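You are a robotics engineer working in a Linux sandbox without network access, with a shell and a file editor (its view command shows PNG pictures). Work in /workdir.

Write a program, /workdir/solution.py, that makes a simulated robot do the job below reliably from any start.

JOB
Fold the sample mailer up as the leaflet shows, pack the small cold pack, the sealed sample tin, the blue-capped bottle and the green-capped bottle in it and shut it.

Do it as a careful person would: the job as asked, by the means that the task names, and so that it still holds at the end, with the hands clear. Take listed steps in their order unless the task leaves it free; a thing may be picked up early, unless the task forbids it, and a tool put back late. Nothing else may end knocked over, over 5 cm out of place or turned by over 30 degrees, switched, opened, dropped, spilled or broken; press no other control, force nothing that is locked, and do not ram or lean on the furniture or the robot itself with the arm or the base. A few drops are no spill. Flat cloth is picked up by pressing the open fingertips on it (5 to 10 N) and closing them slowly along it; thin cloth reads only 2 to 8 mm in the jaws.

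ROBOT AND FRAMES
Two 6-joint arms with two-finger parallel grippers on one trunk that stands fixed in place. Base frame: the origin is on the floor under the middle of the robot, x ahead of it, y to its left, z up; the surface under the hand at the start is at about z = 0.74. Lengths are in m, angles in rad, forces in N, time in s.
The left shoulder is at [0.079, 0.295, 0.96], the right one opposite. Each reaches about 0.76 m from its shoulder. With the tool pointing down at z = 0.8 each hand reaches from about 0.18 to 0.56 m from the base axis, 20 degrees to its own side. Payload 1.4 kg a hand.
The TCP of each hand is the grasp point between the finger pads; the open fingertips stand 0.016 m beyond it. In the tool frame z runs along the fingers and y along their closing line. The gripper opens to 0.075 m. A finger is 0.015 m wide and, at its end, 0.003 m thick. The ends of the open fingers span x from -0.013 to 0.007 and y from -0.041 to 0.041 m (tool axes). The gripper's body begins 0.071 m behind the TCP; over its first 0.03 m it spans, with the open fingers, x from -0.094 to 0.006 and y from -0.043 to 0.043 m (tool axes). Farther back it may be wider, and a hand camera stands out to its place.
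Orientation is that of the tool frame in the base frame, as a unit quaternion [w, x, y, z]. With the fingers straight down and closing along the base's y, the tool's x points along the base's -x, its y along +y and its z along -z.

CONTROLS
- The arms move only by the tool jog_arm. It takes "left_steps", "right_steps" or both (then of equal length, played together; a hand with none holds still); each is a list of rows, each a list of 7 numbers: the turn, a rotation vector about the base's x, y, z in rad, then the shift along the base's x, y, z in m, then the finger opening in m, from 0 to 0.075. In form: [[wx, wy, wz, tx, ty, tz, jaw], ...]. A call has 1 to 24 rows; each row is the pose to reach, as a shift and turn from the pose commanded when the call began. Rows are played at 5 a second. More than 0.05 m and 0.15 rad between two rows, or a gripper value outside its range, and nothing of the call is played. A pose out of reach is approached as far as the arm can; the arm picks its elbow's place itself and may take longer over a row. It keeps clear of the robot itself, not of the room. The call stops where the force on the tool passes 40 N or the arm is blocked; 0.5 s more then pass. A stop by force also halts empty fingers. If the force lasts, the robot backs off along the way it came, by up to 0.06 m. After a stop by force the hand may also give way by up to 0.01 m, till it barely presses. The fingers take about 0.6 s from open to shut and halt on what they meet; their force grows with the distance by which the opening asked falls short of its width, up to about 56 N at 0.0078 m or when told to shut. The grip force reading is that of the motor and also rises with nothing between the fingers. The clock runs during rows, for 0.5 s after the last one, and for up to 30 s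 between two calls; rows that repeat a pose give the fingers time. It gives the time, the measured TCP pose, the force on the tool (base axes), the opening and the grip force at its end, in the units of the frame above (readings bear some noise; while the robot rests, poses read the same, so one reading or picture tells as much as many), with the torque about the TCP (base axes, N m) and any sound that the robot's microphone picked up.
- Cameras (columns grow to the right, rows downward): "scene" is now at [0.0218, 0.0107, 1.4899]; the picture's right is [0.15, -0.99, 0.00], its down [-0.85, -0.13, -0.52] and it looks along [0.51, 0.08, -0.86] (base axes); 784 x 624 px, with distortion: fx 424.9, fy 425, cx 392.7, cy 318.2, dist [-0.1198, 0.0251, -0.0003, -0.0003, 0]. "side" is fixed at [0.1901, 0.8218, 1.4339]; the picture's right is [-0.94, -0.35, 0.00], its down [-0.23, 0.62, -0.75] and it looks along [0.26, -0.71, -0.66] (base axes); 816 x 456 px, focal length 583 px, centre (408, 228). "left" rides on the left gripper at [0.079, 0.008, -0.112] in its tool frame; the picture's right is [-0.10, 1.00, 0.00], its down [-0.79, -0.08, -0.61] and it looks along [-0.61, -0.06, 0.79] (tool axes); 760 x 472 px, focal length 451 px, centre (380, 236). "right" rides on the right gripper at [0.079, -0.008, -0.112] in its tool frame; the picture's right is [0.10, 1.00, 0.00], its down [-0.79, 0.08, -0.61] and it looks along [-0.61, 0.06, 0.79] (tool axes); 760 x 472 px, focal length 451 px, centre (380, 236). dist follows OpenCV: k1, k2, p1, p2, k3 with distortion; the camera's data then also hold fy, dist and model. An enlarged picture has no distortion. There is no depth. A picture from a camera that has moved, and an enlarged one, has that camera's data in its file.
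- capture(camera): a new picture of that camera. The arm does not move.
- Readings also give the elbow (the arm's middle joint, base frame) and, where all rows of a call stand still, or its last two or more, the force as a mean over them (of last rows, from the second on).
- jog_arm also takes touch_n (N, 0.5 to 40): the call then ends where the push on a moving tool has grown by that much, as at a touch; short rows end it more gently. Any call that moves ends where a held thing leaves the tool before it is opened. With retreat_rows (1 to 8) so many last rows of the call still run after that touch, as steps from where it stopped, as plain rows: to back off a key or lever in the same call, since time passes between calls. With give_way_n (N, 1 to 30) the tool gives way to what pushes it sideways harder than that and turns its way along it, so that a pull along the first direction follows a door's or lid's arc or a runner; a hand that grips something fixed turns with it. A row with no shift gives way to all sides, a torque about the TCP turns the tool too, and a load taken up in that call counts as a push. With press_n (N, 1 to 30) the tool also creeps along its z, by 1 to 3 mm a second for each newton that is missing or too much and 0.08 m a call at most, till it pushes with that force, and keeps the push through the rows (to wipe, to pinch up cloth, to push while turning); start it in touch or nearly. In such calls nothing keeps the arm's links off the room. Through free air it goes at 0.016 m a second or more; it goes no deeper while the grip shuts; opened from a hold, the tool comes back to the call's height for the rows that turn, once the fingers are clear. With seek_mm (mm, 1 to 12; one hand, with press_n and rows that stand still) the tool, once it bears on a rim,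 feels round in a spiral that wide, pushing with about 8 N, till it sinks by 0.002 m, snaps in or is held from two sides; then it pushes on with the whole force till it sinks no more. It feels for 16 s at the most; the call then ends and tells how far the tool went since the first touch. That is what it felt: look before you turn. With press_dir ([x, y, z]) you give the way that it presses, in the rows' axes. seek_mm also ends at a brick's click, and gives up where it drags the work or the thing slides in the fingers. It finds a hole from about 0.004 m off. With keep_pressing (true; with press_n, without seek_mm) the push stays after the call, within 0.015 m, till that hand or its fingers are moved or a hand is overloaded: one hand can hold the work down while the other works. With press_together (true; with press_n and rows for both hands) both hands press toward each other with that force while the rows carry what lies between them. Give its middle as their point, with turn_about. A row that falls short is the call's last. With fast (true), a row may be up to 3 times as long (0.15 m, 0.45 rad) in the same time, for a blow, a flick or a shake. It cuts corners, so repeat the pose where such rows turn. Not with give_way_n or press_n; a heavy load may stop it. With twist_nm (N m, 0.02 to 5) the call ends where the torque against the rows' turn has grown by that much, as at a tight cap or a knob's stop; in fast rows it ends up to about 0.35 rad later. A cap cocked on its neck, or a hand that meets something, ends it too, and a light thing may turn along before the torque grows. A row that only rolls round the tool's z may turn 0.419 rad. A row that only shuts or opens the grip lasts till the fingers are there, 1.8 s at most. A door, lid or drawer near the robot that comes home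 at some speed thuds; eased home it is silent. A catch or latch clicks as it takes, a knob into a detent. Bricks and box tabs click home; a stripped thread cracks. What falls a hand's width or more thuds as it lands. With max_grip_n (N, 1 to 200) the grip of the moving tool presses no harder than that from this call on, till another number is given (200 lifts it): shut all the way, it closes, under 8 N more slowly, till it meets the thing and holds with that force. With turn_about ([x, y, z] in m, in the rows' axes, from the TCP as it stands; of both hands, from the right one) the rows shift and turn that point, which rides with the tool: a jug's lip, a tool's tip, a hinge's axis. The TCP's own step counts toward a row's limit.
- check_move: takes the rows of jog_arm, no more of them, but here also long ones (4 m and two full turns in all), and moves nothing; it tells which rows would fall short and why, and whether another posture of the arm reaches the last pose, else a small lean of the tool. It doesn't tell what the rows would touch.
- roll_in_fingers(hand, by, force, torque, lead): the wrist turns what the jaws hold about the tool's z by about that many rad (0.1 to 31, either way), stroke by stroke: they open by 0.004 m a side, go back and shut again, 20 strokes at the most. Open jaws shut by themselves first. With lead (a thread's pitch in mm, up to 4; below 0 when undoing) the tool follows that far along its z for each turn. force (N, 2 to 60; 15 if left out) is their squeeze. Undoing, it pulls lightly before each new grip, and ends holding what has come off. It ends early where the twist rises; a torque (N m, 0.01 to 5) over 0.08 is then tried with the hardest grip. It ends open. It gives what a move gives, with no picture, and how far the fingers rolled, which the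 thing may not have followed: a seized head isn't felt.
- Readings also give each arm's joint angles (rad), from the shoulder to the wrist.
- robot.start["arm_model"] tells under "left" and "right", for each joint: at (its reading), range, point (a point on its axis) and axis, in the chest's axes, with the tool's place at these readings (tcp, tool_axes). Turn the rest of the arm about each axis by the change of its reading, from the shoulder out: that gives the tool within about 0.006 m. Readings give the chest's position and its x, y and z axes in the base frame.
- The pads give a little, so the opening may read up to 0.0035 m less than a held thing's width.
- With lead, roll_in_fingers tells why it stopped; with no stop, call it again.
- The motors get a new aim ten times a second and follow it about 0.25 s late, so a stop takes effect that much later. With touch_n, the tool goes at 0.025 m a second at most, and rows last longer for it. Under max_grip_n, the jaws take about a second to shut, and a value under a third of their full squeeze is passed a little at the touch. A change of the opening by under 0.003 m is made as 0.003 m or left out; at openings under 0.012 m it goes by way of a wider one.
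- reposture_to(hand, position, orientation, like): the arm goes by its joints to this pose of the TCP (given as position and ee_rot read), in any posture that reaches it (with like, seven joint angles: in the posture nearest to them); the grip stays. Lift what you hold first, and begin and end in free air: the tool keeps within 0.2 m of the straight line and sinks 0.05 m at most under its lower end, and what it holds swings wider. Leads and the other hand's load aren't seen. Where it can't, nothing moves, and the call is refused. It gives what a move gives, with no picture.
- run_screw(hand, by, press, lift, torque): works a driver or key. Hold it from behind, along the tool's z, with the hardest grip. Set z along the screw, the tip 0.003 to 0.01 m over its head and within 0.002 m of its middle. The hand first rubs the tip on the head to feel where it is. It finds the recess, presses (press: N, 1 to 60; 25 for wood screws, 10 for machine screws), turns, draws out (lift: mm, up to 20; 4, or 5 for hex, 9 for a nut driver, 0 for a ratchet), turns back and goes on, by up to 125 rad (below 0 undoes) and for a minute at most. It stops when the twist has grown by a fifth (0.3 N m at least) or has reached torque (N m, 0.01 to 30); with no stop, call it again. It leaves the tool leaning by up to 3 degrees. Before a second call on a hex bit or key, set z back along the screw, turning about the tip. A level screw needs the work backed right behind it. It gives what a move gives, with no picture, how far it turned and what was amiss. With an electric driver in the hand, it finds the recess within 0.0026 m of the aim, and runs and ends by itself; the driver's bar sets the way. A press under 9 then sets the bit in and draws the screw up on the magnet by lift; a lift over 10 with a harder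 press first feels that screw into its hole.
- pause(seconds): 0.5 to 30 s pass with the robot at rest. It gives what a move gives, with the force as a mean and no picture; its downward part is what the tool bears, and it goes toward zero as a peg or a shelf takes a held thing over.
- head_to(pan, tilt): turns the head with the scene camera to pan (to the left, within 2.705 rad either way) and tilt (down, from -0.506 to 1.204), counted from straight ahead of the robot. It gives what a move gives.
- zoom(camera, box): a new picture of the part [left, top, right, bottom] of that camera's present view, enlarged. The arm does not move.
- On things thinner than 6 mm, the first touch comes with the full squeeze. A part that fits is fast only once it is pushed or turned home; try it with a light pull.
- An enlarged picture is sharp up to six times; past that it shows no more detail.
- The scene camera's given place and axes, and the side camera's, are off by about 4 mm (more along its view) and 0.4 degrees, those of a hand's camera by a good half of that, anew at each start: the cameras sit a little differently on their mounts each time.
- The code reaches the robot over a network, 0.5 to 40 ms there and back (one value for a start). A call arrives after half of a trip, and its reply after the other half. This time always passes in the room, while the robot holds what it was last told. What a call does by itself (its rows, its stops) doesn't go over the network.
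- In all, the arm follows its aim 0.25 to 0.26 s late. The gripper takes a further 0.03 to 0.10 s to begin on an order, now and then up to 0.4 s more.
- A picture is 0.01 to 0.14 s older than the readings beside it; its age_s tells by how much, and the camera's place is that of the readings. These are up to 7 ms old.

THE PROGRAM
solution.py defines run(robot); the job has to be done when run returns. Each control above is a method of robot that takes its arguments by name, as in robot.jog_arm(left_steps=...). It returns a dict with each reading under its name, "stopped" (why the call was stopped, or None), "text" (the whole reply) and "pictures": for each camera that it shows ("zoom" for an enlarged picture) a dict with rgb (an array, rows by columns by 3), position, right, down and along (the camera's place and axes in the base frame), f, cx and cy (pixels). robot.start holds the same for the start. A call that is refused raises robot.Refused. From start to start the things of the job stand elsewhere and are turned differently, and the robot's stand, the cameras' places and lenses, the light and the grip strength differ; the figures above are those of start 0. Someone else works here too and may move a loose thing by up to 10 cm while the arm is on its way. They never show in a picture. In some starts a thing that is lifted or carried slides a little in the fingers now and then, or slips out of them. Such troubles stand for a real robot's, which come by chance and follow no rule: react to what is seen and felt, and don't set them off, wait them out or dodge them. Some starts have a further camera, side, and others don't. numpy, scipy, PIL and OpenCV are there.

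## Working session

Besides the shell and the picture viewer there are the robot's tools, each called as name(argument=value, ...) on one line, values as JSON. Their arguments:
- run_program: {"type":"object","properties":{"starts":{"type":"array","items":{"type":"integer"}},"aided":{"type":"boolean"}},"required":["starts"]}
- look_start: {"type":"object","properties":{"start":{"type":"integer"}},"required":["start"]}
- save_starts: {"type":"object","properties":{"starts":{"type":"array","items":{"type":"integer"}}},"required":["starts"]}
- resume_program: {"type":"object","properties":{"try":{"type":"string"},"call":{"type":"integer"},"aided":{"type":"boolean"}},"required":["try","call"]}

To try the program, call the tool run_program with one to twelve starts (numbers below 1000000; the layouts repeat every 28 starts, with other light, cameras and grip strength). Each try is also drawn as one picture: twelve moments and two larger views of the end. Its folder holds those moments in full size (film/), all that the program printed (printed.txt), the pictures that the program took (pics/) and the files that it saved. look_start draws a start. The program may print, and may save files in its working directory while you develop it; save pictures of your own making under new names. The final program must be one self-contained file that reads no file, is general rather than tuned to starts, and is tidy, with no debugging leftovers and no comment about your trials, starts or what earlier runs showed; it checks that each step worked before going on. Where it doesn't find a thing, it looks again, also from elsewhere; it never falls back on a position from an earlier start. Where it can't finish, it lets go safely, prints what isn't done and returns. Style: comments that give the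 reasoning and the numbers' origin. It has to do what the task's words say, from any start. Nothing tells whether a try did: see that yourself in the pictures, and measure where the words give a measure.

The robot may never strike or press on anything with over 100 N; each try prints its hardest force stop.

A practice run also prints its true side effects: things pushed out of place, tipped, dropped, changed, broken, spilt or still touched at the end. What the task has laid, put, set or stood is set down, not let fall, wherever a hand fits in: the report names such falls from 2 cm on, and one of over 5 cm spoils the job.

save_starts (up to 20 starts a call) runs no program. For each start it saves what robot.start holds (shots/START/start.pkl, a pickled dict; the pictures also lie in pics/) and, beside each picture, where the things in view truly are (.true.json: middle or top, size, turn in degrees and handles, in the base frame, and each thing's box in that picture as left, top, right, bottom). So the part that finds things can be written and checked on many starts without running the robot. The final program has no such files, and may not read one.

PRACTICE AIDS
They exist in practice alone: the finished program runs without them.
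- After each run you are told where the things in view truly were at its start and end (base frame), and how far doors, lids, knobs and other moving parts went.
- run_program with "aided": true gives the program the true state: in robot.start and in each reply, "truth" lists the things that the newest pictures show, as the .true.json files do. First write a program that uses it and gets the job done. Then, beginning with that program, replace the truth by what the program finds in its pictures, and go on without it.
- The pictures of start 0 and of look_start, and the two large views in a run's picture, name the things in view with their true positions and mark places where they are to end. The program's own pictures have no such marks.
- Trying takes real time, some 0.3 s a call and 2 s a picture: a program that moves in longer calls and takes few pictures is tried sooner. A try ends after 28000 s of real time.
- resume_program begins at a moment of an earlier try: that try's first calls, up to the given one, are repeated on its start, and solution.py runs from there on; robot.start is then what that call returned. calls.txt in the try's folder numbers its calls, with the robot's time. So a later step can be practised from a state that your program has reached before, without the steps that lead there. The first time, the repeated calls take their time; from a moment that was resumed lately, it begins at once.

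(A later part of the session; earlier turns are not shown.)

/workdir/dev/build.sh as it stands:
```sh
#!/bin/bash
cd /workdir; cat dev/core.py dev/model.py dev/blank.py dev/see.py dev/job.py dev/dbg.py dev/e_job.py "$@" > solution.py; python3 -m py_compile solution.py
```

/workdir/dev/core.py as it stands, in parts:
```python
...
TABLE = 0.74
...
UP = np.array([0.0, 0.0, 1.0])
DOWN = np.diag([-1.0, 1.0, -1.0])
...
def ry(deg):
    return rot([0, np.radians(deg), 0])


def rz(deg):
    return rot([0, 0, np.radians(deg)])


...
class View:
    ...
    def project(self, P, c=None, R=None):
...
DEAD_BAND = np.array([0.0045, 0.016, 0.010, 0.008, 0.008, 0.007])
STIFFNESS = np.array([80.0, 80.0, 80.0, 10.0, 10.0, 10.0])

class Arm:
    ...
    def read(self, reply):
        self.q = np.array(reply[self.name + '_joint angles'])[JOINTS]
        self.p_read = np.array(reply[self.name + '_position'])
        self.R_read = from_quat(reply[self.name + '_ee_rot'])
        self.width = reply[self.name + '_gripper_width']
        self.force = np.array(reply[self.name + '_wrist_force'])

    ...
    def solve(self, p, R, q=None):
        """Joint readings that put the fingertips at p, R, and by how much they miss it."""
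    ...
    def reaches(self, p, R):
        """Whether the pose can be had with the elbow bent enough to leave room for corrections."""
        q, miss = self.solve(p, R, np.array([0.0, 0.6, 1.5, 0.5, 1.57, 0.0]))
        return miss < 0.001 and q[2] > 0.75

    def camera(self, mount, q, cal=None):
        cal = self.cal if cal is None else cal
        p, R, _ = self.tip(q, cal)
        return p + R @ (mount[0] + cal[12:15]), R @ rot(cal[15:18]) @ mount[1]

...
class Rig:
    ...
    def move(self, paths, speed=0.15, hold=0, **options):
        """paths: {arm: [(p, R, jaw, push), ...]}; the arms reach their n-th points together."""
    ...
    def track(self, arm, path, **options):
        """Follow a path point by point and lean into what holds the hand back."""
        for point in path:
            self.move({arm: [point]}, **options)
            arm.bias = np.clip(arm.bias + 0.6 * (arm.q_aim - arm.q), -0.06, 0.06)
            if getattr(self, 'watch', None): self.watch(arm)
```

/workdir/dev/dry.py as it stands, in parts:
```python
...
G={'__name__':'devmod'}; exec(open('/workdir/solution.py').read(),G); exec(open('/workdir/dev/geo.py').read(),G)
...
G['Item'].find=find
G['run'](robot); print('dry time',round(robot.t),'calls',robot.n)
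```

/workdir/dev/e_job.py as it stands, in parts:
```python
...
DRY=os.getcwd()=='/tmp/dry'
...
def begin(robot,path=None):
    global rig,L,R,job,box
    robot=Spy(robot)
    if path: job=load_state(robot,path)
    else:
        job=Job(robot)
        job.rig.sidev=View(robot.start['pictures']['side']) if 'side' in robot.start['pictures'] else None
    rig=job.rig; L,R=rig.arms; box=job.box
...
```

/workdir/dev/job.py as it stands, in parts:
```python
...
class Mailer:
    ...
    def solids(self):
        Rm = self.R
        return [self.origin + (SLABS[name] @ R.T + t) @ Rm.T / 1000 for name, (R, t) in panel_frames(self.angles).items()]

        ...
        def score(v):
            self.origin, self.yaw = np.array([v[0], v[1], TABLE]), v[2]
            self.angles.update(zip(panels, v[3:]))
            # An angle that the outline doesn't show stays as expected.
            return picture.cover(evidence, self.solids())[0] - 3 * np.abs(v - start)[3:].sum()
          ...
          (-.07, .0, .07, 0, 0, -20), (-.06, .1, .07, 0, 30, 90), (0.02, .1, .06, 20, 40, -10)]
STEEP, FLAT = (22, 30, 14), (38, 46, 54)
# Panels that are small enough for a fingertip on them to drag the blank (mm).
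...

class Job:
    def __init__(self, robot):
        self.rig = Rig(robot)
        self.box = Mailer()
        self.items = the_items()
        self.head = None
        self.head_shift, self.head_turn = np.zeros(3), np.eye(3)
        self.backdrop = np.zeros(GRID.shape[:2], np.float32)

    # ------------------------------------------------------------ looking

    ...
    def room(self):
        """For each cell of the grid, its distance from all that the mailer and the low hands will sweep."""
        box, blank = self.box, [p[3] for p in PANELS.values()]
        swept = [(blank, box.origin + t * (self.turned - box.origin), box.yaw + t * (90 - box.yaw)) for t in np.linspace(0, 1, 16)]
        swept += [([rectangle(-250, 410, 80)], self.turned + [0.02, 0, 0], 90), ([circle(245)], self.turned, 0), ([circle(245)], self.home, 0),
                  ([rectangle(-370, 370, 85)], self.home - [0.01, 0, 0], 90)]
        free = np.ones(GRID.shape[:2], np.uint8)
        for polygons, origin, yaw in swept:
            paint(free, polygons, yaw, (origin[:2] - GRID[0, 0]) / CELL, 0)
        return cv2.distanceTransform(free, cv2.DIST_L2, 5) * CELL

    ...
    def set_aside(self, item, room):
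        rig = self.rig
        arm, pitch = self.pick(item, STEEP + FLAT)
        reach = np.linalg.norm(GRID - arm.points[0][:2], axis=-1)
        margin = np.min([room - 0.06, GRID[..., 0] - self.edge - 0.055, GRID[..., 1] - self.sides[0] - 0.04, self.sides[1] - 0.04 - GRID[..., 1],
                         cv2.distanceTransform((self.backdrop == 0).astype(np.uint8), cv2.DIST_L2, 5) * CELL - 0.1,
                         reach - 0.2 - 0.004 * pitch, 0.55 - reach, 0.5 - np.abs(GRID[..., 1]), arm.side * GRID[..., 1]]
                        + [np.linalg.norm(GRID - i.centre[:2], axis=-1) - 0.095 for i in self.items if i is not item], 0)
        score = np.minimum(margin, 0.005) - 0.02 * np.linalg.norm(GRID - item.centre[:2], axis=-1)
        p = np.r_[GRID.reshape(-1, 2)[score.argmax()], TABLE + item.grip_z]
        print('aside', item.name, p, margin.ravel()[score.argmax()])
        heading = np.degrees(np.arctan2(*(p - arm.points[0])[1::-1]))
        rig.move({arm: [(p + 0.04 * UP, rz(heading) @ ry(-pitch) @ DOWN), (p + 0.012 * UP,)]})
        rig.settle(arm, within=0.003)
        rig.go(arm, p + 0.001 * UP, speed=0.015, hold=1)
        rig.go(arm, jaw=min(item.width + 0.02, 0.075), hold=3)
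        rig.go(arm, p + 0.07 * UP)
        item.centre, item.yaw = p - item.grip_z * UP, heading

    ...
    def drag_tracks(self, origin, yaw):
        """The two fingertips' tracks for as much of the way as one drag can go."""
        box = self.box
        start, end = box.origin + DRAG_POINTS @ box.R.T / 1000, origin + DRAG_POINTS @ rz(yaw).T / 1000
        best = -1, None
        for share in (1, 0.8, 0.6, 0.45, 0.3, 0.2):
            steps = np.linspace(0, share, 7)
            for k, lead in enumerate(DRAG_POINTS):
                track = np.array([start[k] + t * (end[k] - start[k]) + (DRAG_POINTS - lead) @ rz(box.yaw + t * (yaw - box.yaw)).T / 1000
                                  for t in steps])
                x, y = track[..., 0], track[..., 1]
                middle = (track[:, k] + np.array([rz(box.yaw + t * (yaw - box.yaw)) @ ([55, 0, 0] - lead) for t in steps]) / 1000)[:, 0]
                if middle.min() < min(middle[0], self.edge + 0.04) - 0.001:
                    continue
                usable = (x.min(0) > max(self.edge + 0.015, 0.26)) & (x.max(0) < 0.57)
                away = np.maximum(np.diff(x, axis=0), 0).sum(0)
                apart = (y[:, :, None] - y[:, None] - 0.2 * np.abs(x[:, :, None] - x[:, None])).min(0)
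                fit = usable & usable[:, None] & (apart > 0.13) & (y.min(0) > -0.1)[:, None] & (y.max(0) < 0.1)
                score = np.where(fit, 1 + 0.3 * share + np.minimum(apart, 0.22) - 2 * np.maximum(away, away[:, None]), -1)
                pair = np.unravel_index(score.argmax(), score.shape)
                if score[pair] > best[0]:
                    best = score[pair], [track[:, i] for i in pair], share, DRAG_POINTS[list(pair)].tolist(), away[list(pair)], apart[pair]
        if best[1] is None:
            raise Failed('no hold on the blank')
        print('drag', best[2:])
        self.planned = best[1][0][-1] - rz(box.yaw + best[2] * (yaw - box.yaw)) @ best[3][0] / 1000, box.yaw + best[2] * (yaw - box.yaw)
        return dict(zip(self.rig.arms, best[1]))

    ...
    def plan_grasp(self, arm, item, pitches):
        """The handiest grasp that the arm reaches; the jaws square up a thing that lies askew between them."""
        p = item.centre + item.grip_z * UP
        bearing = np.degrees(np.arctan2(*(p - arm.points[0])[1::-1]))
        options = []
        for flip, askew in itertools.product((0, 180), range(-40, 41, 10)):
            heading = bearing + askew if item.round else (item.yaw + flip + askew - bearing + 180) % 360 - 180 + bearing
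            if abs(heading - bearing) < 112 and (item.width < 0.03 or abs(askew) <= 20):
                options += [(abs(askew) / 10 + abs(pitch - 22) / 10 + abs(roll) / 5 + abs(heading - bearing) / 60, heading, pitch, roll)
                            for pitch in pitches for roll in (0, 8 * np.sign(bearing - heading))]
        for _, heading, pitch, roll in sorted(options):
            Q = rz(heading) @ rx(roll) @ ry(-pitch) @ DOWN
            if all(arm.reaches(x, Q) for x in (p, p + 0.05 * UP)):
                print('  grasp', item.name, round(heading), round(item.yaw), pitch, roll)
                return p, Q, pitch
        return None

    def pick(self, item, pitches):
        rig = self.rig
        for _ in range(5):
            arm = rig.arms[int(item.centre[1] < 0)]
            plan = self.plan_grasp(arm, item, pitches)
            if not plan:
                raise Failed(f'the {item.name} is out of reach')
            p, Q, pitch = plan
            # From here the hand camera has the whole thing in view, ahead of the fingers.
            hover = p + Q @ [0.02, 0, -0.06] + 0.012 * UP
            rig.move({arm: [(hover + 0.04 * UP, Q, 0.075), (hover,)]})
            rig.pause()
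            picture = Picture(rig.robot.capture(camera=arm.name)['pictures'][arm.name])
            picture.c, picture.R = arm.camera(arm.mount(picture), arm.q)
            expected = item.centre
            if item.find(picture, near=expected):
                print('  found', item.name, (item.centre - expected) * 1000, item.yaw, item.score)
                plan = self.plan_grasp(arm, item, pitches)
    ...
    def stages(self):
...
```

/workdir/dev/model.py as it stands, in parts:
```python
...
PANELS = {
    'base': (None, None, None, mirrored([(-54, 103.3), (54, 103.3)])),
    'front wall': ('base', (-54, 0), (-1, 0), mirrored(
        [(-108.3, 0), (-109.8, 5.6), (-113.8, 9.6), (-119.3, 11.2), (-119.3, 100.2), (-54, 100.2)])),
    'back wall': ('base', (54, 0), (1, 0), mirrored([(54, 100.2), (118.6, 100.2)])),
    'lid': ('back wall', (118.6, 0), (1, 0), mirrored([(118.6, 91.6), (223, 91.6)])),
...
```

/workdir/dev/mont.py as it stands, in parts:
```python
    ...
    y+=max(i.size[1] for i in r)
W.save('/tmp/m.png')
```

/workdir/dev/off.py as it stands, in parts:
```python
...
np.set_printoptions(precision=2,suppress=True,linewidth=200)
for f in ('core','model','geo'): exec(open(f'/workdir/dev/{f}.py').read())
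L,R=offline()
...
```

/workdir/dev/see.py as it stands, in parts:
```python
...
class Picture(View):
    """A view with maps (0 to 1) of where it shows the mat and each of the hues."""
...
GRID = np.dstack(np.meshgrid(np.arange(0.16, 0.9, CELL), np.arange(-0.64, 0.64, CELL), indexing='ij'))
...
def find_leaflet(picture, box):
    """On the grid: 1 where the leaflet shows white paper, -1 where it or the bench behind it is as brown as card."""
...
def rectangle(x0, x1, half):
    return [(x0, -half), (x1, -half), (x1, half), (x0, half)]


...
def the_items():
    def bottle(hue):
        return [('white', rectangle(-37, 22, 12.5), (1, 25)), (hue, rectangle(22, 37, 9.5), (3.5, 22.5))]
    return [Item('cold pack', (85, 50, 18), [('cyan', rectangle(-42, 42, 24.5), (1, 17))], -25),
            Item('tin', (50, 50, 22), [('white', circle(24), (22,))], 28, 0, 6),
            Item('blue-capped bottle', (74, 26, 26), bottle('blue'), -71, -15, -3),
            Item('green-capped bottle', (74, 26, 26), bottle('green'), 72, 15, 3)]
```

```bash
cd /workdir; python3 - <<'EOF'
s=open('/workdir/dev/core.py').read()
s=s.replace('''        q, miss = self.solve(p, R, np.array([0.0, 0.6, 1.5, 0.5, 1.57, 0.0]))
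        return miss < 0.001 and q[2] > 0.75
''','''        # The plate that the arms stand on ends at x = 0.153, z = 0.893; the hand camera has to stay 2 cm off it.
        x, _, z = p + R @ [0.085, 0, -0.138]
        if x < 0.195 and z < 0.935:
            return False
        q, miss = self.solve(p, R, np.array([0.0, 0.6, 1.5, 0.5, 1.57, 0.0]))
        return miss < 0.001 and q[2] > 0.75
''')
open('/workdir/dev/core.py','w').write(s)
s=open('/workdir/dev/job.py').read()
s=s.replace("STEEP, FLAT = (22, 30, 14), (38, 46, 54)","STEEP, FLAT = (22, 30, 14), (6, -2, -10, 38, 46, 54)")
s=s.replace("if all(arm.reaches(x, Q) for x in (p, p + 0.05 * UP)):","if arm.can_grasp(p, Q):")
s=s.replace("hover = p + Q @ [0.02, 0, -0.06] + 0.012 * UP","hover = p + Q @ HOVER + 0.012 * UP")
old=s[s.index("        p = np.r_[GRID.reshape(-1, 2)[score.argmax()], TABLE + item.grip_z]"):s.index("        rig.move({arm: [(p + 0.04 * UP, rz(heading)")]
s=s.replace(old,'''        for k in np.argsort(-score.ravel())[:3000:15]:
            p = np.r_[GRID.reshape(-1, 2)[k], TABLE + item.grip_z]
            heading = np.degrees(np.arctan2(*(p - arm.points[0])[1::-1]))
            if all(arm.can_grasp(p, rz(heading) @ ry(-lean_back) @ DOWN) for lean_back in (pitch, 22)):
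                break
        print('aside', item.name, p, margin.ravel()[k].round(3))
''')
s=s.replace("reach - 0.2 - 0.004 * pitch, 0.55 - reach,","reach - 0.2 - 0.004 * pitch, 0.47 + 0.0035 * min(pitch, 22) - reach, GRID[..., 0] - 0.34,")
open('/workdir/dev/job.py','w').write(s)
s=open('/workdir/dev/core.py').read()
s=s.replace('''    def camera(self, mount''','''    def can_grasp(self, p, R):
        return all(self.reaches(x, R) for x in (p, p + 0.05 * UP, p + R @ HOVER + 0.012 * UP))

    def camera(self, mount''')
s=s.replace("STIFFNESS = np","HOVER = np.array([0.01, 0, -0.06])\nSTIFFNESS = np",1)
open('/workdir/dev/core.py','w').write(s)
s=open('/workdir/dev/dry.py').read()
s=s.replace("G['run'](robot)","""def find_leaflet(picture,box):
    g=G['GRID']; e=G['find_table'](picture)[0]; return ((g[...,0]>e+0.44)&(abs(g[...,1]-box.origin[1])<0.25)).astype(np.float32)
G['find_leaflet']=find_leaflet
G['run'](robot)""")
open('/workdir/dev/dry.py','w').write(s)
EOF
cat > dev/x.py <<'EOF'
@guard
def run(robot):
    begin(robot)
    stages(last='turn_blank')
EOF
dev/build.sh dev/x.py; for S in 0 1 2 3 4 5 6 7 8 9 10 11 12 13; do ( echo "#$S"; S=$S python3 dev/dry.py 2>&1 | grep "miss [lr]\|Error\|DRY\|FAIL\|table\|aside\|grasp\|^drag\|File" | uniq | sed 's/np.float64//g; s/-capped bottle//; s/array//g; s/\([0-9]\.[0-9][0-9][0-9]\)[0-9]*/\1/g' | tr '\n' ';' | tr -s ' ' | cut -c1-900 ) > /tmp/d$S.txt & if (( S % 2 )); then wait; fi; done; for S in 0 1 2 3 4 5 6 7 8 9 10 11 12 13; do cat /tmp/d$S.txt; done
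```

```text
#0
table 0.285 ((-0.452), (0.552)) 0.725; grasp blue -12 -12 22 0;aside blue [0.39 0.465 0.749] 0.005; grasp green 69 -111 30 -8.0; grasp tin 1 144 14 0;aside tin [ 0.562 -0.402 0.748] 0.005; grasp cold pack -42 -42 22 0;aside cold pack [ 0.57 -0.292 0.747] 0.005;drag (0.45, [[87, 122, 2], [0, -135, 2]], ([0. , 0.013]), (0.204));drag (1, [[250, 55, 2], [87, -55, 2]], ([0., 0.]), (0.141));
#1
table 0.330 ((-0.552), (0.454)) 0.770; grasp tin -1 74 22 0;aside tin [ 0.39 -0.435 0.748] 0.005; grasp green -87 93 22 0;aside green [0.57 0.347 0.749 ] 0.005; grasp blue -27 -27 22 0;aside blue [0.615 0.272 0.749 ] -0.01; grasp cold pack -15 -15 30 0;aside cold pack [ 0.6 -0.29 0.747] 0.006;drag (0.45, [[87, 122, 2], [0, -135, 2]], ([0. , 0.005]), (0.212));drag (0.8, [[250, 55, 2], [87, -55, 2]], ([0., 0.]), (0.160));drag (1, [[250, -55, 2], [0, -135, 2]], ([0. , 0.009]), (0.234));
#2
table 0.330 ((-0.605), (0.397)) 0.770; grasp tin -30 153 22 0; grasp cold pack -80 100 30 8.0; grasp green 36 36 22 0;aside green [0.577 0.29 0.749 ] 0.005; grasp blue -26 -26 46 0;aside blue [0.612 0.367 0.749 ] -0.01;drag (0.45, [[87, 122, 2], [0, -135, 2]], ([0. , 0.01]), (0.223));drag (0.8, [[250, 55, 2], [87, -55, 2]], ([0., 0.]), (0.164));drag (1, [[250, -55, 2], [0, -135, 2]], ([0. , 0.016]), (0.234));
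#3
table 0.282 ((-0.447), (0.557)) 0.722; grasp green -53 -53 22 0; grasp blue -19 -19 22 0;aside blue [0.57 0.352 0.749 ] 0.005; grasp cold pack -70 -70 22 0;aside cold pack [ 0.57 -0.295 0.747] 0.005; grasp tin 20 90 22 0;aside tin [ 0.592 -0.392 0.748] 0.005;drag (0.45, [[87, 122, 2], [0, -135, 2]], ([0. , 0.015]), (0.228));drag (1, [[250, 55, 2], [87, -55, 2]], ([0., 0.]), (0.141));
#4
table 0.282 ((-0.492), (0.509)) 0.722; grasp blue 22 -158 22 0;aside blue [0.46 0.465 0.749] 0.005; grasp green -63 -63 22 0;aside green [0.35 0.465 0.749] 0.005; grasp cold pack -59 121 22 0;aside cold pack [ 0.345 -0.435 0.747] 0.005; grasp tin 10 -23 22 0;aside tin [ 0.57 -0.275 0.748] 0.005;drag (0.3, [[87, 122, 2], [87, -122, 2]], ([0., 0.]), (0.220));drag (0.8, [[250, 55, 2], [87, -122, 2]], ([0. , 0.035]), (0.176));drag (1, [[250, -55, 2], [0, -135, 2]], ([0. , 0.037]), (0.234));
#5
table 0.277 ((-0.562), (0.447)) 0.720; grasp cold pack -53 127 22 0; grasp tin -11 7 22 0;aside tin [ 0.52 -0.432 0.748] 0.005; grasp blue -6 -6 22 0;aside blue [0.57 0.365 0.749] 0.005; grasp green 38 -142 22 0;drag (0.45, [[87, 122, 2], [0, -135, 2]], ([0. , 0.004]), (0.233));drag (1, [[250, 55, 2], [87, -55, 2]], ([0., 0.]), (0.141));
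#6
table 0.230 ((-0.547), (0.457)) 0.670; grasp cold pack 20 20 14 0; grasp blue -37 143 22 0;aside blue [0.57 0.292 0.749 ] 0.005; grasp tin 4 4 22 0;aside tin [ 0.432 -0.435 0.748] 0.005; grasp green -105 -105 22 0;aside green [0.567 0.392 0.749 ] 0.005;drag (0.6, [[87, -55, 2], [0, 135, 2]], ([0.007, 0. ]), (0.161));drag (0.8, [[87, 55, 2], [-87, 122, 2]], ([0.016, 0. ]), (0.170));drag (1, [[175, 45, 2], [-87, 55, 2]], ([0.023, 0. ]), (0.256));
#7
table 0.282 ((-0.552), (0.459)) 0.722; grasp cold pack 15 -165 22 0;aside cold pack [ 0.567 -0.385 0.747] 0.005; grasp green 56 -124 22 0;aside green [0.552 0.415 0.749 ] 0.005; grasp tin 7 45 22 0; grasp blue -66 -66 22 0;aside blue [0.57 0.305 0.749] 0.005;drag (0.45, [[87, 122, 2], [0, -135, 2]], ([0. , 0.012]), (0.233));drag (1, [[250, 55, 2], [87, -55, 2]], ([0., 0.]), (0.141));
#8
table 0.382 ((-0.447), (0.557)) 0.822; grasp green 16 -164 22 0; grasp blue 19 19 30 0; grasp tin 6 123 22 0;aside tin [ 0.6 -0.305 0.748] 0.005; grasp cold pack -5 175 30 0;aside cold pack [ 0.59 -0.402 0.747] 0.003;drag (0.3, [[87, 122, 2], [0, -135, 2]], ([0. , 0.005]), (0.235));drag (0.45, [[175, 115, 2], [87, -122, 2]], ([0. , 0.010]), (0.180));drag (0.8, [[250, 55, 2], [87, -55, 2]], ([0. , 0.007]), (0.157));drag (1, [[175, -115, 2], [-87, -55, 2]], ([0. , 0.026]), (0.234));
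#9
table 0.232 ((-0.450), (0.549)) 0.672; grasp green -61 119 22 0;aside green [0.425 0.465 0.749] 0.005; grasp cold pack 74 74 22 0;aside cold pack [ 0.57 -0.32 0.747] 0.005; grasp blue -7 173 38 0;aside blue [0.595 0.372 0.749 ] 0.005; grasp tin 17 -29 22 0;aside tin [ 0.597 -0.41 0.748] -0.002;drag (1, [[250, 55, 2], [87, -55, 2]], ([0., 0.]), (0.141));
#10
table 0.287 ((-0.507), (0.499)) 0.727; grasp blue 64 64 22 0; grasp green -70 110 22 0;aside green [0.602 0.315 0.749 ] 0.004; grasp tin 6 -92 22 0;aside tin [ 0.57 -0.29 0.748] 0.005; grasp cold pack 1 -179 30 0;aside cold pack [ 0.592 -0.387 0.747] 0.005;drag (0.45, [[87, 122, 2], [0, -135, 2]], ([0. , 0.009]), (0.222));drag (1, [[250, 55, 2], [87, -55, 2]], ([0., 0.]), (0.141));
#11
table 0.292 ((-0.495), (0.512)) 0.732; grasp blue 2 2 22 0;aside blue [0.457 0.465 0.749 ] 0.005; grasp cold pack 11 -169 22 0;aside cold pack [ 0.57 -0.325 0.747] 0.005; grasp green -90 90 22 8.0;aside green [0.597 0.312 0.749 ] 0.006; grasp tin 10 -126 30 0;drag (0.45, [[87, 122, 2], [0, -135, 2]], ([0. , 0.012]), (0.226));drag (1, [[250, 55, 2], [87, -55, 2]], ([0., 0.]), (0.141));
#12
table 0.192 ((-0.605), (0.399)) 0.635; grasp cold pack 7 7 22 0; grasp green -68 -68 22 0;aside green [0.57 0.352 0.749 ] 0.005; grasp blue -22 -22 22 0;aside blue [0.552 0.277 0.749 ] -0.018; grasp tin 17 -104 22 0;aside tin [ 0.57 -0.325 0.748] 0.005;drag (0.6, [[175, 115, 2], [87, -55, 2]], ([0. , 0.000]), (0.146));drag (1, [[250, 55, 2], [87, -55, 2]], ([0. , 0.018]), (0.141));
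#13
table 0.197 ((-0.582), (0.414)) 0.637; grasp tin -10 7 22 0;aside tin [ 0.452 -0.435 0.748] 0.005; grasp cold pack -54 126 22 0;aside cold pack [ 0.347 -0.435 0.747] 0.005; grasp green -34 -34 6 0;aside green [0.552 0.312 0.749 ] -0.012; grasp blue 22 -158 -10 0;aside blue [0.417 0.417 0.749 ] -0.042;drag (1, [[250, 55, 2], [87, -55, 2]], ([0. , 0.015]), (0.141));
```

```bash
cd /workdir; python3 - <<'EOF'
s=open('/workdir/dev/job.py').read()
old=s[s.index("        swept += [("):s.index("        free = np.ones(")]
s=s.replace(old,'''        sides = [p[3] for name, p in PANELS.items() if name.endswith(('outer wall', 'inner wall'))]
        swept += [(sides, self.turned + t * (self.home - self.turned), 90 - 90 * t) for t in np.linspace(0, 1, 16)]
        swept += [([rectangle(-245, 400, 65)], self.turned + [0.075, 0, 0], 90), ([rectangle(-360, 360, 62)], self.home + [0.025, 0, 0], 90)]
''')
s=s.replace("GRID[..., 0] - 0.34,","GRID[..., 0] - 0.335,").replace("axis=-1) - 0.095 for i","axis=-1) - 0.09 for i").replace("GRID[..., 0] - self.edge - 0.055","GRID[..., 0] - self.edge - 0.05")
s=s.replace("for lean_back in (pitch, 22)):","for lean_back in (pitch, 14 if p[0] < 0.4 else 30)):")
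open('/workdir/dev/job.py','w').write(s)
EOF
dev/build.sh dev/x.py; cat > dev/dryall.sh <<'EOF'
for S in 0 1 2 3 4 5 6 7 8 9 10 11 12 13; do ( echo -n "#$S "; S=$S python3 dev/dry.py 2>&1 | grep "miss [lr]\|Error\|DRY\|FAIL\|File$1" | uniq | sed 's/np.float64//g; s/-capped bottle//; s/array//g; s/\([0-9]\.[0-9][0-9][0-9]\)[0-9]*/\1/g' | tr '\n' ';' | tr -s ' ' | cut -c1-900; echo ) > /tmp/d$S.txt & if (( S % 2 )); then wait; fi; done; for S in 0 1 2 3 4 5 6 7 8 9 10 11 12 13; do grep . /tmp/d$S.txt; done
EOF
bash dev/dryall.sh '\|aside'
```

```text
#0 aside cold pack [ 0.582 -0.292 0.747] 0.005;
#1 aside tin [ 0.387 -0.425 0.748] 0.006;aside green [0.595 0.345 0.749] 0.005;aside blue [0.57 0.422 0.749 ] -0.009;aside cold pack [ 0.6 -0.29 0.747] 0.006;
#2 aside green [0.597 0.28 0.749 ] 0.005;aside blue [0.61 0.362 0.749 ] -0.007;
#3 aside blue [0.585 0.347 0.749 ] 0.005;aside cold pack [ 0.582 -0.295 0.747] 0.005;aside tin [ 0.582 -0.39 0.748] 0.005;
#4 aside blue [0.46 0.455 0.749] 0.005;aside green [0.35 0.445 0.749] 0.008;aside tin [ 0.585 -0.26 0.748] 0.005;
#5 aside tin [ 0.51 -0.425 0.748] 0.005;aside blue [0.585 0.362 0.749 ] 0.005;
#6 aside blue [0.585 0.31 0.749] 0.005;aside tin [ 0.425 -0.425 0.748] 0.005;aside green [0.582 0.405 0.749 ] 0.005;
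#7 aside green [0.582 0.405 0.749 ] 0.005;aside blue [0.585 0.297 0.749 ] 0.005;
#8 aside tin [ 0.595 -0.402 0.748] 0.003;aside cold pack [ 0.607 -0.31 0.747] -0.0;
#9 aside green [0.425 0.455 0.749] 0.005;aside cold pack [ 0.582 -0.325 0.747] 0.005;aside blue [0.595 0.372 0.749 ] 0.005;aside tin [ 0.355 -0.41 0.748] -0.0;
#10 aside green [0.597 0.317 0.749 ] 0.006;aside tin [ 0.582 -0.292 0.748] 0.005;
#11 aside blue [0.457 0.455 0.749 ] 0.005;aside cold pack [ 0.582 -0.325 0.747] 0.005;aside green [0.597 0.312 0.749 ] 0.006;
#12 aside blue [0.585 0.355 0.749] 0.005;aside tin [ 0.582 -0.332 0.748] 0.005;
#13 aside tin [ 0.452 -0.425 0.748] 0.005;aside blue [0.34 0.385 0.749] -0.012;
```

```bash
cd /workdir; python3 - <<'EOF'
s=open('/workdir/dev/job.py').read()
old=s[s.index("                middle = (track[:, k] + np.array("):s.index("                usable = ")]
s=s.replace(old,'''                marks = np.array([track[i, k] + (MARKS - lead) @ rz(box.yaw + t * (yaw - box.yaw)).T / 1000 for i, t in enumerate(steps)])[..., 0]
                middle, farthest = marks[:, 0], marks.max(1)
                if middle.min() < min(middle[0], self.edge + 0.04) - 0.001 or farthest.max() > max(farthest[0], self.leaflet - 0.01) + 0.001:
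                    continue
''')
s=s.replace("\n\nclass Job:","\nMARKS = np.array([(x, s * y, 2) for x, y in ((55, 0), (284, 70), (198, 148), (48, 238), (-48, 238), (-117, 135)) for s in (1, -1)])\n\n\nclass Job:",1)
open('/workdir/dev/job.py','w').write(s)
EOF
dev/build.sh dev/x.py; bash dev/dryall.sh '\|^drag' | sed 's/, (\[[^;]*;/;/g'
```

```text
#0 drag (0.45, [[87, 122, 2], [0, -135, 2]];drag (1, [[250, 55, 2], [87, -55, 2]];
#1 drag (0.45, [[87, 122, 2], [0, -135, 2]];drag (0.8, [[250, 55, 2], [87, -55, 2]];drag (1, [[250, -55, 2], [0, -135, 2]];
#2 drag (0.45, [[87, 122, 2], [0, -135, 2]];drag (0.8, [[250, 55, 2], [87, -55, 2]];drag (1, [[250, -55, 2], [0, -135, 2]];
#3 drag (0.45, [[87, 122, 2], [0, -135, 2]];drag (1, [[250, 55, 2], [87, -55, 2]];
#4 drag (0.3, [[87, 122, 2], [87, -122, 2]];drag (0.8, [[250, 55, 2], [87, -122, 2]];drag (1, [[250, -55, 2], [0, -135, 2]];
#5 drag (0.45, [[87, 122, 2], [0, -135, 2]];drag (1, [[250, 55, 2], [87, -55, 2]];
#6 drag (0.6, [[87, -55, 2], [0, 135, 2]];drag (0.8, [[87, 55, 2], [-87, 122, 2]];drag (1, [[175, 45, 2], [-87, 55, 2]];
#7 drag (0.45, [[87, 122, 2], [0, -135, 2]];drag (1, [[250, 55, 2], [87, -55, 2]];
#8 drag (0.3, [[87, 122, 2], [0, -135, 2]];drag (0.45, [[175, 115, 2], [87, -122, 2]];drag (0.8, [[250, 55, 2], [87, -55, 2]];drag (1, [[175, -115, 2], [-87, -55, 2]];
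#9 drag (1, [[250, 55, 2], [87, -55, 2]];
#10 drag (0.45, [[87, 122, 2], [0, -135, 2]];drag (1, [[250, 55, 2], [87, -55, 2]];
#11 drag (0.45, [[87, 122, 2], [0, -135, 2]];drag (1, [[250, 55, 2], [87, -55, 2]];
#12 drag (0.6, [[175, 115, 2], [87, -55, 2]];drag (1, [[250, 55, 2], [87, -55, 2]];
#13 drag (1, [[250, 55, 2], [87, -55, 2]];
```

```bash
cd /workdir; cat > dev/x.py <<'EOF'
@guard
def run(robot):
    begin(robot)
    stages()
EOF
dev/build.sh dev/x.py; python3 dev/dry.py 2>&1 | grep "miss [lr]\|Error\|dry\|FAIL\|File"
```

```text
dry time 1022 calls 526
```

run_program(starts=[0], aided=true)

```text
start 0: the program ran to its end; ended at 1078 s after 539 calls; force stops 0; side effects: none; picture: runs/067_start0/film.png
truly, at the start (base frame, m): sample mailer middle [0.434, 0.024, 0.741], turned -102.0 degrees; small cold pack middle [0.553, -0.292, 0.749], turned -42.0 degrees; sample mailer inside top [0.438, 0.023, 0.743], turned -102.0 degrees; sealed sample tin middle [0.346, -0.294, 0.751], turned 144.0 degrees; blue-capped bottle middle [0.389, 0.423, 0.753], turned -12.0 degrees; green-capped bottle middle [0.626, 0.329, 0.753], turned -111.0 degrees; sample mailer right front ear middle [0.324, -0.079, 0.741], turned to -0.0 degrees (shut 90.0, open 0.0); sample mailer left front ear middle [0.377, 0.163, 0.741], turned to -0.0 degrees (shut 90.0, open 0.0); sample mailer right outer wall middle [0.405, -0.109, 0.741], turned to -0.0 degrees (shut 90.0, open 0.0); sample mailer right wall top middle [0.397, -0.144, 0.741], turned to 0.0 degrees (shut 90.0, open 0.0); sample mailer right inner wall middle [0.39, -0.179, 0.741], turned to 0.0 degrees (shut 90.0, open 0.0); sample mailer front wall middle [0.35, 0.042, 0.741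], turned to 0.0 degrees (shut 90.0, open 0.0); sample mailer left wall top middle [0.47, 0.192, 0.741], turned to 0.0 degrees (shut 90.0, open 0.0); sample mailer left outer wall middle [0.463, 0.157, 0.741], turned to -0.0 degrees (shut 90.0, open 0.0); sample mailer left inner wall middle [0.478, 0.226, 0.741], turned to 0.0 degrees (shut 90.0, open 0.0); sample mailer right back ear middle [0.49, -0.115, 0.741], turned to 0.0 degrees (shut 90.0, open 0.0)
truly, at the end (base frame, m): sample mailer middle [0.429, -0.024, 0.741], turned -118.0 degrees; small cold pack middle [0.423, -0.05, 0.752], turned -33.0 degrees; sample mailer inside top [0.432, -0.026, 0.743], turned -118.0 degrees; sealed sample tin middle [0.442, 0.003, 0.754], turned 118.0 degrees; blue-capped bottle middle [0.401, -0.087, 0.756], turned -30.0 degrees; green-capped bottle middle [0.478, 0.04, 0.756], turned 153.0 degrees; sample mailer right lid wing middle [0.442, -0.162, 0.855], turned to 9.3 degrees (shut 90.0, open 0.0); sample mailer right wall top middle [0.381, -0.112, 0.807], turned to 85.9 degrees (shut 90.0, open 0.0); sample mailer right back ear middle [0.409, -0.127, 0.774], turned to 89.5 degrees (shut 90.0, open 0.0); sample mailer right outer wall middle [0.38, -0.115, 0.774], turned to 89.6 degrees (shut 90.0, open 0.0); sample mailer right inner wall middle [0.383, -0.109, 0.775], turned to 93.4 degrees (shut 90.0, open 0.0); sample mailer right front ear middle [0.354, -0.098, 0.773], turned to 89.5 degrees (shut 90.0, open 0.0)
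truly, parts that move: sample mailer right front ear turns from 90 (shut) to 0 (open) degrees: -0 at the start, -73.1 to 144.1 on the way, 89.5 at the end; sample mailer left front ear turns from 90 (shut) to 0 (open) degrees: -0 at the start, -73.1 to 142.1 on the way, 83.4 at the end; sample mailer right outer wall turns from 90 (shut) to 0 (open) degrees: -0 at the start, -0 to 90.4 on the way, 89.6 at the end; sample mailer right wall top turns from 90 (shut) to 0 (open) degrees: 0 at the start, 0 to 99.5 on the way, 85.9 at the end; sample mailer right inner wall turns from 90 (shut) to 0 (open) degrees: 0 at the start, -0.1 to 108.5 on the way, 93.4 at the end; sample mailer front wall turns from 90 (shut) to 0 (open) degrees: 0 at the start, 0 to 159.5 on the way, 88.5 at the end; sample mailer left wall top turns from 90 (shut) to 0 (open) degrees: 0 at the start, 0 to 99.3 on the way, 51.6 at the end; sample mailer left outer wall turns from 90 (shut) to 0 (open) degrees: -0 at the start, -0.6 to 90.4 on the way, 23.7 at the end
0.0483 [-1.   0.1  2. ]
LOOK t821 [0.449 0.002] -1.1 err [5 1] -0.1  | LFE=85 LIW=64 LWT=53 RWT=86
  grasp blue-capped bottle -12 348 22 0
  found blue-capped bottle [-1.25 -1.    0.  ] 348.0 0.67789924
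  grasp blue-capped bottle -12 348 22 0
  picked 0.0257 [-2.5772 -1.2873 -1.6183]
  placed [ 11.9297 -72.0994  17.41  ] 0.0257 [-0.7 -1.5  1.9]
LOOK t857 [0.45  0.003] -0.8 err [5 2] 0.2  | LFE=85 LIW=64 LWT=53 RWT=86
  grasp green-capped bottle 54 244 30 -8.0
  found green-capped bottle [-0.75   1.875  0.   ] 247.5 0.6536576
  grasp green-capped bottle 57 248 30 -8.0
  picked 0.0257 [-0.7148 -1.3788 -0.4753]
  placed [10.3955 73.536  19.3855] 0.0257 [-1.3  1.8  7.5]
LOOK t900 [0.447 0.004] 0.7 err [6 1] -0.3  | LFE=83 LIW=64 LOW=41 LWT=57 RWT=86
CHECKPOINT pack time 900.0
== flap
  pinch 0.0027
LOOK t907 [0.449 0.005] 1.3 err [6 2] 0.3 FW=88/88 | BW=88 LFE=84 lid=-24 RWT=86
  flap 0.0019
LOOK t936 [0.451 0.007] -0.9 err [3 6] 0.1 lid=8/-37 F=49/nan | BW=88 LFE=84 RWT=86
CHECKPOINT flap time 936.4
== left_wing
  miss left 0.036 [ 0.04  1.53  0.11  1.48  0.44 -1.5 ]
  wing [128.3675  74.232  104.6654] [125.7497  68.9659 108.477 ]
  wing [ 94.8646  59.1456 124.6261] [105.7177  61.6     98.9817] 0.0146
  miss left 0.017 [-0.04  0.44  1.75  0.83  0.79 -1.14]
LOOK t969 [0.452 0.002] -2.3 err [1 2] -1.3 lid=8/nan F=61/nan LW=33/nan | LFE=84 LIW=64 LOW=41 LWT=57 RWT=86
CHECKPOINT left_wing time 969.0
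== right_wing
  pinch 0.0027
LOOK t977 [0.451 0.001] -2.7 err [1 1] -1.7 FW=128/88 | BW=88 LFE=84 LIW=63 LOW=41 LWT=57 lid=-27
  wing [129.069  -73.2734 104.3193] [125.7497 -68.9659 108.477 ]
  wing [104.7279 -59.6586  99.8707] [105.7177 -61.6     98.9817] 0.013
LOOK t1010 [0.456 0.003] -0.1 err [4 2] -0.1 lid=32/nan F=39/nan LW=12/0 RW=15/9 | LFE=85 LIW=63 LOW=41 LWT=57 RWT=86
CHECKPOINT right_wing time 1009.6
== shut
  tuck [116.5665  -4.7672 184.9803] [111.3649  -0.     189.152 ] 0.0748
  tuck [ 72.0281  -0.1611 167.2587] [ 65.5052  -0.     162.5017] 0.0448
  tuck [ 71.3105 -16.8506 163.6678] [ 52.7151  -0.     151.6637] 0.0421
  tuck [ 67.4485 -15.8216 160.3767] [ 44.6707  -0.     143.5408] 0.0424
  tuck [ 61.1841 -15.8816 157.5536] [ 39.2055  -0.     139.4043] 0.0397
  tuck [ 56.9164 -14.6982 154.5913] [ 31.1551  -0.     133.2881] 0.0402
  tuck [ 52.9264 -15.5271 153.8382] [ 22.9188  -0.     127.4549] 0.0402
  lid [-34.3252 -16.2317  67.6015] [-0.4  0.   0.3]
LOOK t1078 [ 0.519 -0.064] -24.5 err [ 90 -40] 3.5 lid=148/nan | RWT=86 RW=9
CHECKPOINT shut time 1077.8
```

```bash
cd /workdir; grep -v "^sight\|CHECKP" runs/067_start0/printed.txt | cut -c1-170 | head -120
```

```text
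== survey
LOOK t4 [0.438 0.024] -12.5 err [4 0] -0.5  | 
head [1.0208 1.9822 1.2181] [-0.112   0.057  -0.0457]
table 0.28500000000000014 (np.float64(-0.45000000000000406), np.float64(0.5499999999999746)) 0.7325000000000005
== calibrate
[2.  1.4 1.  2.2 1.4 2.2 1.5] [ -2.1 -18.3 -12.2 -55.1 -24.4  17.5 -14.6   3.7  -4.7   8.6  -1.6   0.1  -4.6   1.4   4.2  -1.8  -1.2  -1.1   2.7  -0.7   2.1]
[2.1 2.  1.2 1.  0.9 1.  0.9] [ 5.9  0.9 10.3 20.6 36.1  0.6 12.2  3.8  1.1 -1.2 -2.2  0.4  1.2  1.2 -1.2 -4.3  4.7 -0.4 -0.2  0.5  3.3]
== make_room
room blue-capped bottle 0.015
  grasp blue-capped bottle -12 348 22 0
room green-capped bottle 0.060468987
  grasp green-capped bottle 54 244 30 -8.0
room tin 0.02
  grasp tin 1 0 14 0
room cold pack 0.0
  grasp cold pack -42 138 22 0
  found cold pack [-0.5    0.875  0.   ] 137.25 0.9016071
  grasp cold pack -43 137 22 0
  picked 0.0497 [-2.992  -1.948  -4.0151]
aside cold pack [ 0.5825 -0.2925  0.7472] 0.005
== turn_blank
LOOK t111 [0.439 0.024] -12.5 err [5 0] -0.5  | 
drag (0.45, [[87, 122, 2], [0, -135, 2]], array([0.    , 0.0135]), np.float64(0.20406723123630174))
  dragged [(array([ 3.9, -0.5,  4.4]), array([-6.8236, -1.8794,  0.9498])), (array([-2.8, -1. ,  7.3]), array([-4.1794, -1.8891,  2.0245]))]
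LOOK t127 [0.353 0.017] 19.8 err [4 1] -0.2  | 
drag (1, [[250, 55, 2], [87, -55, 2]], array([0., 0.]), np.float64(0.13541809737994276))
  dragged [(array([ 4.6, -1. ,  6.7]), array([-5.8215,  3.3533,  1.2092])), (array([-1.2, -3. ,  5.3]), array([-7.0319, 17.5961,  3.8361]))]
LOOK t148 [0.344 0.017] 71.1 err [4 1] 0.1  | 
drag (1, [[250, -55, 2], [0, -135, 2]], array([0.   , 0.043]), np.float64(0.234))
  dragged [(array([5.2, 1.2, 7.8]), array([-12.6428,   0.593 ,   2.0985])), (array([-5.7, -3.6,  6.7]), array([-7.6503,  2.6361,  2.4523]))]
LOOK t163 [ 0.364 -0.004] 87.1 err [4 1] 0.1  | 
== lift_edges
  span 0.0686  top 0.0475
  span 0.0705  top 0.0605
LOOK t208 [ 0.364 -0.004] 87.1 err [4 1] 0.1 FW=19/nan | 
  span 0.0678  top 0.051
  span 0.0648  top 0.0532
LOOK t250 [ 0.364 -0.004] 87.1 err [4 1] 0.1 F=25/26 | 
== back_wall
  hold [-30.4554 -28.6329  -1.3797] [-0.2  0.1 22.3]
  wall 136 54 0 [-4.9  5.7  6.5]
  wall 143 54 0 [-2.4  8.9 12.2]
  wall 146 54 6.1 [-1.   8.  16.1]
  wall 149 53 10.7 [-1.5  8.2 18.8]
  wall 151 53 14.0 [ 0.7  7.3 19.8]
  wall 153 53 16.1 [-0.2  8.3 21.7]
LOOK t322 [ 0.364 -0.004] 87.4 err [4 2] -0.6 BW=88/nan lid=-10/-23 F=10/20 FW=16/nan | 
== front_wall
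  hold [20.5388 -7.8429  3.9921] [-1.  -0.6 18.7]
  under [-110.3937  -29.86      9.8207] [ 2.6 -0.9 -1.6]
  wall 137 54 0 [-2.2 -4.7  5.2]
  wall 146 53 0 [-3.2 -8.1 11.1]
  wall 149 52 4.2 [-3.9 -6.3 11.3]
  wall 151 52 6.8 [-0.9 -6.7 13.7]
  wall 153 52 8.6 [-1.  -6.2 14.3]
  wall 155 52 9.7 [ 0.6 -4.4 13.4]
LOOK t386 [ 0.364 -0.004] 87.4 err [4 1] -0.6 BW=76/nan lid=2/-23 F=-2/20 FW=96/nan | 
== square_up
  pinch 0.0027
LOOK t408 [0.432 0.002] 0.3 err [6 1] 0.3 BW=76/nan lid=0/nan F=5/nan FW=87/nan LFE=-42/-42 LBE=-44/nan RFE=-43/-42 RBE=-42/nan | 
== right_ears
  pinch 0.0027
LOOK t415 [0.436 0.002] 0.5 err [6 0] -0.5 FW=88/88 | BW=86 lid=-23
LOOK t493 [0.436 0.002] 0.7 err [5 0] -0.3 BW=66/81 lid=8/-23 RBE=90/nan RFE=86/86 | 
== left_ears
  pinch 0.0024
LOOK t507 [0.437 0.003] 0.7 err [5 1] -0.3 FW=88/88 | BW=81 lid=-23
LOOK t584 [0.437 0.003] 0.5 err [5 2] -0.5 BW=55/77 lid=17/-23 LBE=91/nan LFE=86/85 | 
  nudge [ 68.9378  75.1838 198.0347] [3.9 3.6 1.3]
LOOK t600 [0.438 0.002] -0.3 err [5 1] -0.3 BW=64/92 lid=29/-19 | 
== left_side
  follow [ 0.4371 -0.0009  0.74  ] 0.6
  follow [ 0.4375 -0.0007  0.74  ] 0.5
  follow [ 0.4368 -0.0012  0.74  ] 0.5
  roll [-10.7381  96.3433  74.1633] [-8.     95.4578 78.657 ] 0.0702 [-3.1  0.9 -0.2]
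  follow [ 0.4368 -0.0012  0.74  ] 0.5
  roll [-10.8378  90.5274  56.9128] [-8.     86.2789 56.1389] 0.0656 [-3.6  3.8  3.9]
  follow [ 0.4368 -0.0012  0.74  ] 0.5
  roll [-7.6465 79.77   44.2998] [-8.     81.8521 41.1777] 0.0543 [-2.4  0.7  4.2]
  follow [ 0.4368 -0.0012  0.74  ] 0.5
  roll [-6.982  81.5863 26.4334] [-8.     84.9866 27.2322] 0.0437 [-2.8  3.   3.1]
  follow [ 0.4366 -0.0009  0.74  ] 0.6
  roll [-5.2688 87.6472 20.8016] [-8. 91. 16.] 0.0289 [-1.8 -1.   3.8]
  squeezed [-3.6503 97.3207 22.1998] 0.0086 [ 2.4 -2.3  1.8]
  relaxed [-4.5326 98.5242 21.5712] 0.0086 [ 3.1 -1.7  8.5]
  relaxed [-4.5326 98.5242 21.5712] 0.0086 [ 2.8 -1.7  8.6]
LOOK t659 [ 0.438 -0.003] 0.1 err [6 0] 0.1 BW=62/nan lid=26/nan LOW=50/52 | LFE=85 LIW=61 LWT=55
== right_side
  pinch 0.0024
LOOK t666 [ 0.438 -0.001] 0.2 err [5 0] 0.2 FW=88/88 | BW=89 LFE=85 LIW=62 LWT=56 lid=-20
  follow [0.4376 0.0015 0.74  ] -0.0
  follow [0.4374 0.0013 0.74  ] 0.1
  follow [0.4374 0.0013 0.74  ] 0.1
  roll [-10.6283 -95.978   74.2014] [ -8.     -95.4578  78.657 ] 0.0702 [-1.8 -1.4  0.6]
  follow [0.4374 0.0013 0.74  ] 0.1
  roll [-10.0254 -89.9557  56.6514] [ -8.     -86.2789  56.1389] 0.0672 [-0.3 -1.4  3.3]
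  follow [0.4378 0.001  0.74  ] 0.1
  roll [ -7.4532 -79.6694  41.5565] [ -8.     -81.8521  41.1777] 0.054 [-0.5 -0.7  2.3]
  follow [0.4378 0.001  0.74  ] 0.1
  roll [ -6.4804 -81.8372  29.6331] [ -8.     -84.9866  27.2322] 0.044 [-1.4 -1.5  3.2]
  follow [0.4378 0.001  0.74  ] 0.1
  roll [ -5.0341 -90.8516  18.9829] [ -8. -91.  16.] 0.0246 [-4.  -3.1  6.3]
  squeezed [ -3.6272 -98.9584  19.9597] 0.0084 [1.  1.3 2.1]
  relaxed [ -4.1896 -99.2593  18.568 ] 0.0092 [1.  0.1 6.3]
  relaxed [ -4.3878 -98.8097  18.5674] 0.0092 [1.4 1.1 5.6]
LOOK t727 [0.44  0.003] 0.6 err [5 1] -0.4 BW=59/nan lid=26/nan ROW=89/nan | LFE=85 LIW=60 LWT=54
== ridges
  hold [ -8.3144 100.6599  64.1661] [-1.3  0.7 23. ]
  reply: heard: click, click
  hold [ -7.6521 -97.129   63.2273] [ 0.4  0.3 21.2]
LOOK t754 [0.439 0.003] 0.5 err [4 1] -0.5 lid=26/nan F=9/nan | LFE=85 LIW=64 LWT=51 RWT=86
== pack
  grasp cold pack 2 2 22 0
  found cold pack [-0.5    1.875  0.   ] 0.75 0.87733674
  grasp cold pack 1 1 22 0
  picked 0.0497 [-0.4515  0.9745 -1.0871]
  placed [ 10.1677 -23.9447  11.8143] 0.0497 [ 0.1 -0.5  0.2]
LOOK t787 [0.44  0.003] 0.6 err [5 1] -0.4  | LFE=85 LIW=64 LWT=51 RWT=86
  grasp tin 1 0 14 0
  found tin [-1.25  -0.125  0.   ] 0.0 0.91127026
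```

```bash
cd /workdir; ls -lt --time-style=full-iso runs/067_start0/state_* | awk '{print $7,$9}' | tac | cut -c1-8,19-; grep CHECKP runs/067_start0/printed.txt | tr '\n' ' '; cat > dev/looks.py <<'EOF'
import sys,pickle,numpy as np,cv2,glob,time
np.set_printoptions(precision=3,suppress=True,linewidth=200)
for f in ('core','model','blank','see','job'): exec(open(f'/workdir/dev/{f}.py').read())
def mine(n): return n[14:].replace('lid wing','wing').replace('tuck ','')
def load(path):
    d=pickle.load(open(path,'rb')); p=Picture(d['pic']); p.c,p.R=p.c+d['shift'],d['turn']@p.R; d['p']=p
    d['T']={mine(t['name']):t['now'] for t in d['truth'] or [] if 'now' in t}
    return d
def mk(state):
    b=Mailer(); b.origin,b.yaw,b.angles=state[0].copy(),state[1],dict(state[2]); return b
def overlay(p,b,im=None,col=(255,255,0)):
    im=p.rgb.copy() if im is None else im
    for P in b.solids(): cv2.polylines(im,[np.round(16*(p.project(P[1::2])-0.5)).astype(np.int32)],True,col,1,cv2.LINE_AA,4)
    return im
def sheet(ims,cols,w):
    ims=[cv2.resize(i,(w,int(w*i.shape[0]/i.shape[1])),interpolation=cv2.INTER_AREA) for i in ims]; ims+=[0*ims[0]]*(-len(ims)%cols)
    cv2.imwrite('/tmp/m.png',np.vstack([np.hstack(ims[k:k+cols]) for k in range(0,len(ims),cols)])[...,::-1])
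if __name__=='__main__':
    ims=[]
    for n in sys.argv[2:]:
        d=load(glob.glob(f'/workdir/runs/{sys.argv[1]}_*/look_{int(n):02d}.pkl')[0]); im=overlay(d['p'],mk(d['after'])); cv2.putText(im,n,(5,25),0,0.8,(255,0,0),2); ims.append(im)
    sheet(ims,3,640)
EOF
python3 dev/looks.py 067 8 9 10 12 14 15 16 18 26
```

```text
21:53:19 runs/067_start0/state_survey.pkl
21:54:31 runs/067_start0/state_calibrate.pkl
21:54:54 runs/067_start0/state_make_room.pkl
21:56:08 runs/067_start0/state_turn_blank.pkl
21:57:39 runs/067_start0/state_lift_edges.pkl
21:58:58 runs/067_start0/state_back_wall.pkl
22:00:07 runs/067_start0/state_front_wall.pkl
22:00:31 runs/067_start0/state_square_up.pkl
22:03:24 runs/067_start0/state_right_ears.pkl
22:06:52 runs/067_start0/state_left_ears.pkl
22:09:22 runs/067_start0/state_left_side.pkl
22:11:40 runs/067_start0/state_right_side.pkl
22:12:12 runs/067_start0/state_ridges.pkl
22:15:22 runs/067_start0/state_pack.pkl
22:16:46 runs/067_start0/state_flap.pkl
22:17:56 runs/067_start0/state_left_wing.pkl
22:19:10 runs/067_start0/state_right_wing.pkl
22:20:27 runs/067_start0/state_shut.pkl
CHECKPOINT survey time 3.6 CHECKPOINT calibrate time 84.7 CHECKPOINT make_room time 108.5 CHECKPOINT turn_blank time 163.0 CHECKPOINT lift_edges time 250.5 CHECKPOINT back_wall time 322.0 CHECKPOINT front_wall time 386.3 CHECKPOINT square_up time 407.9 CHECKPOINT right_ears time 499.7 CHECKPOINT left_ears time 599.5 CHECKPOINT left_side time 659.0 CHECKPOINT right_side time 726.9 CHECKPOINT ridges time 753.6 CHECKPOINT pack time 900.0 CHECKPOINT flap time 936.4 CHECKPOINT left_wing time 969.0 CHECKPOINT right_wing time 1009.6 CHECKPOINT shut time 1077.8 
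```

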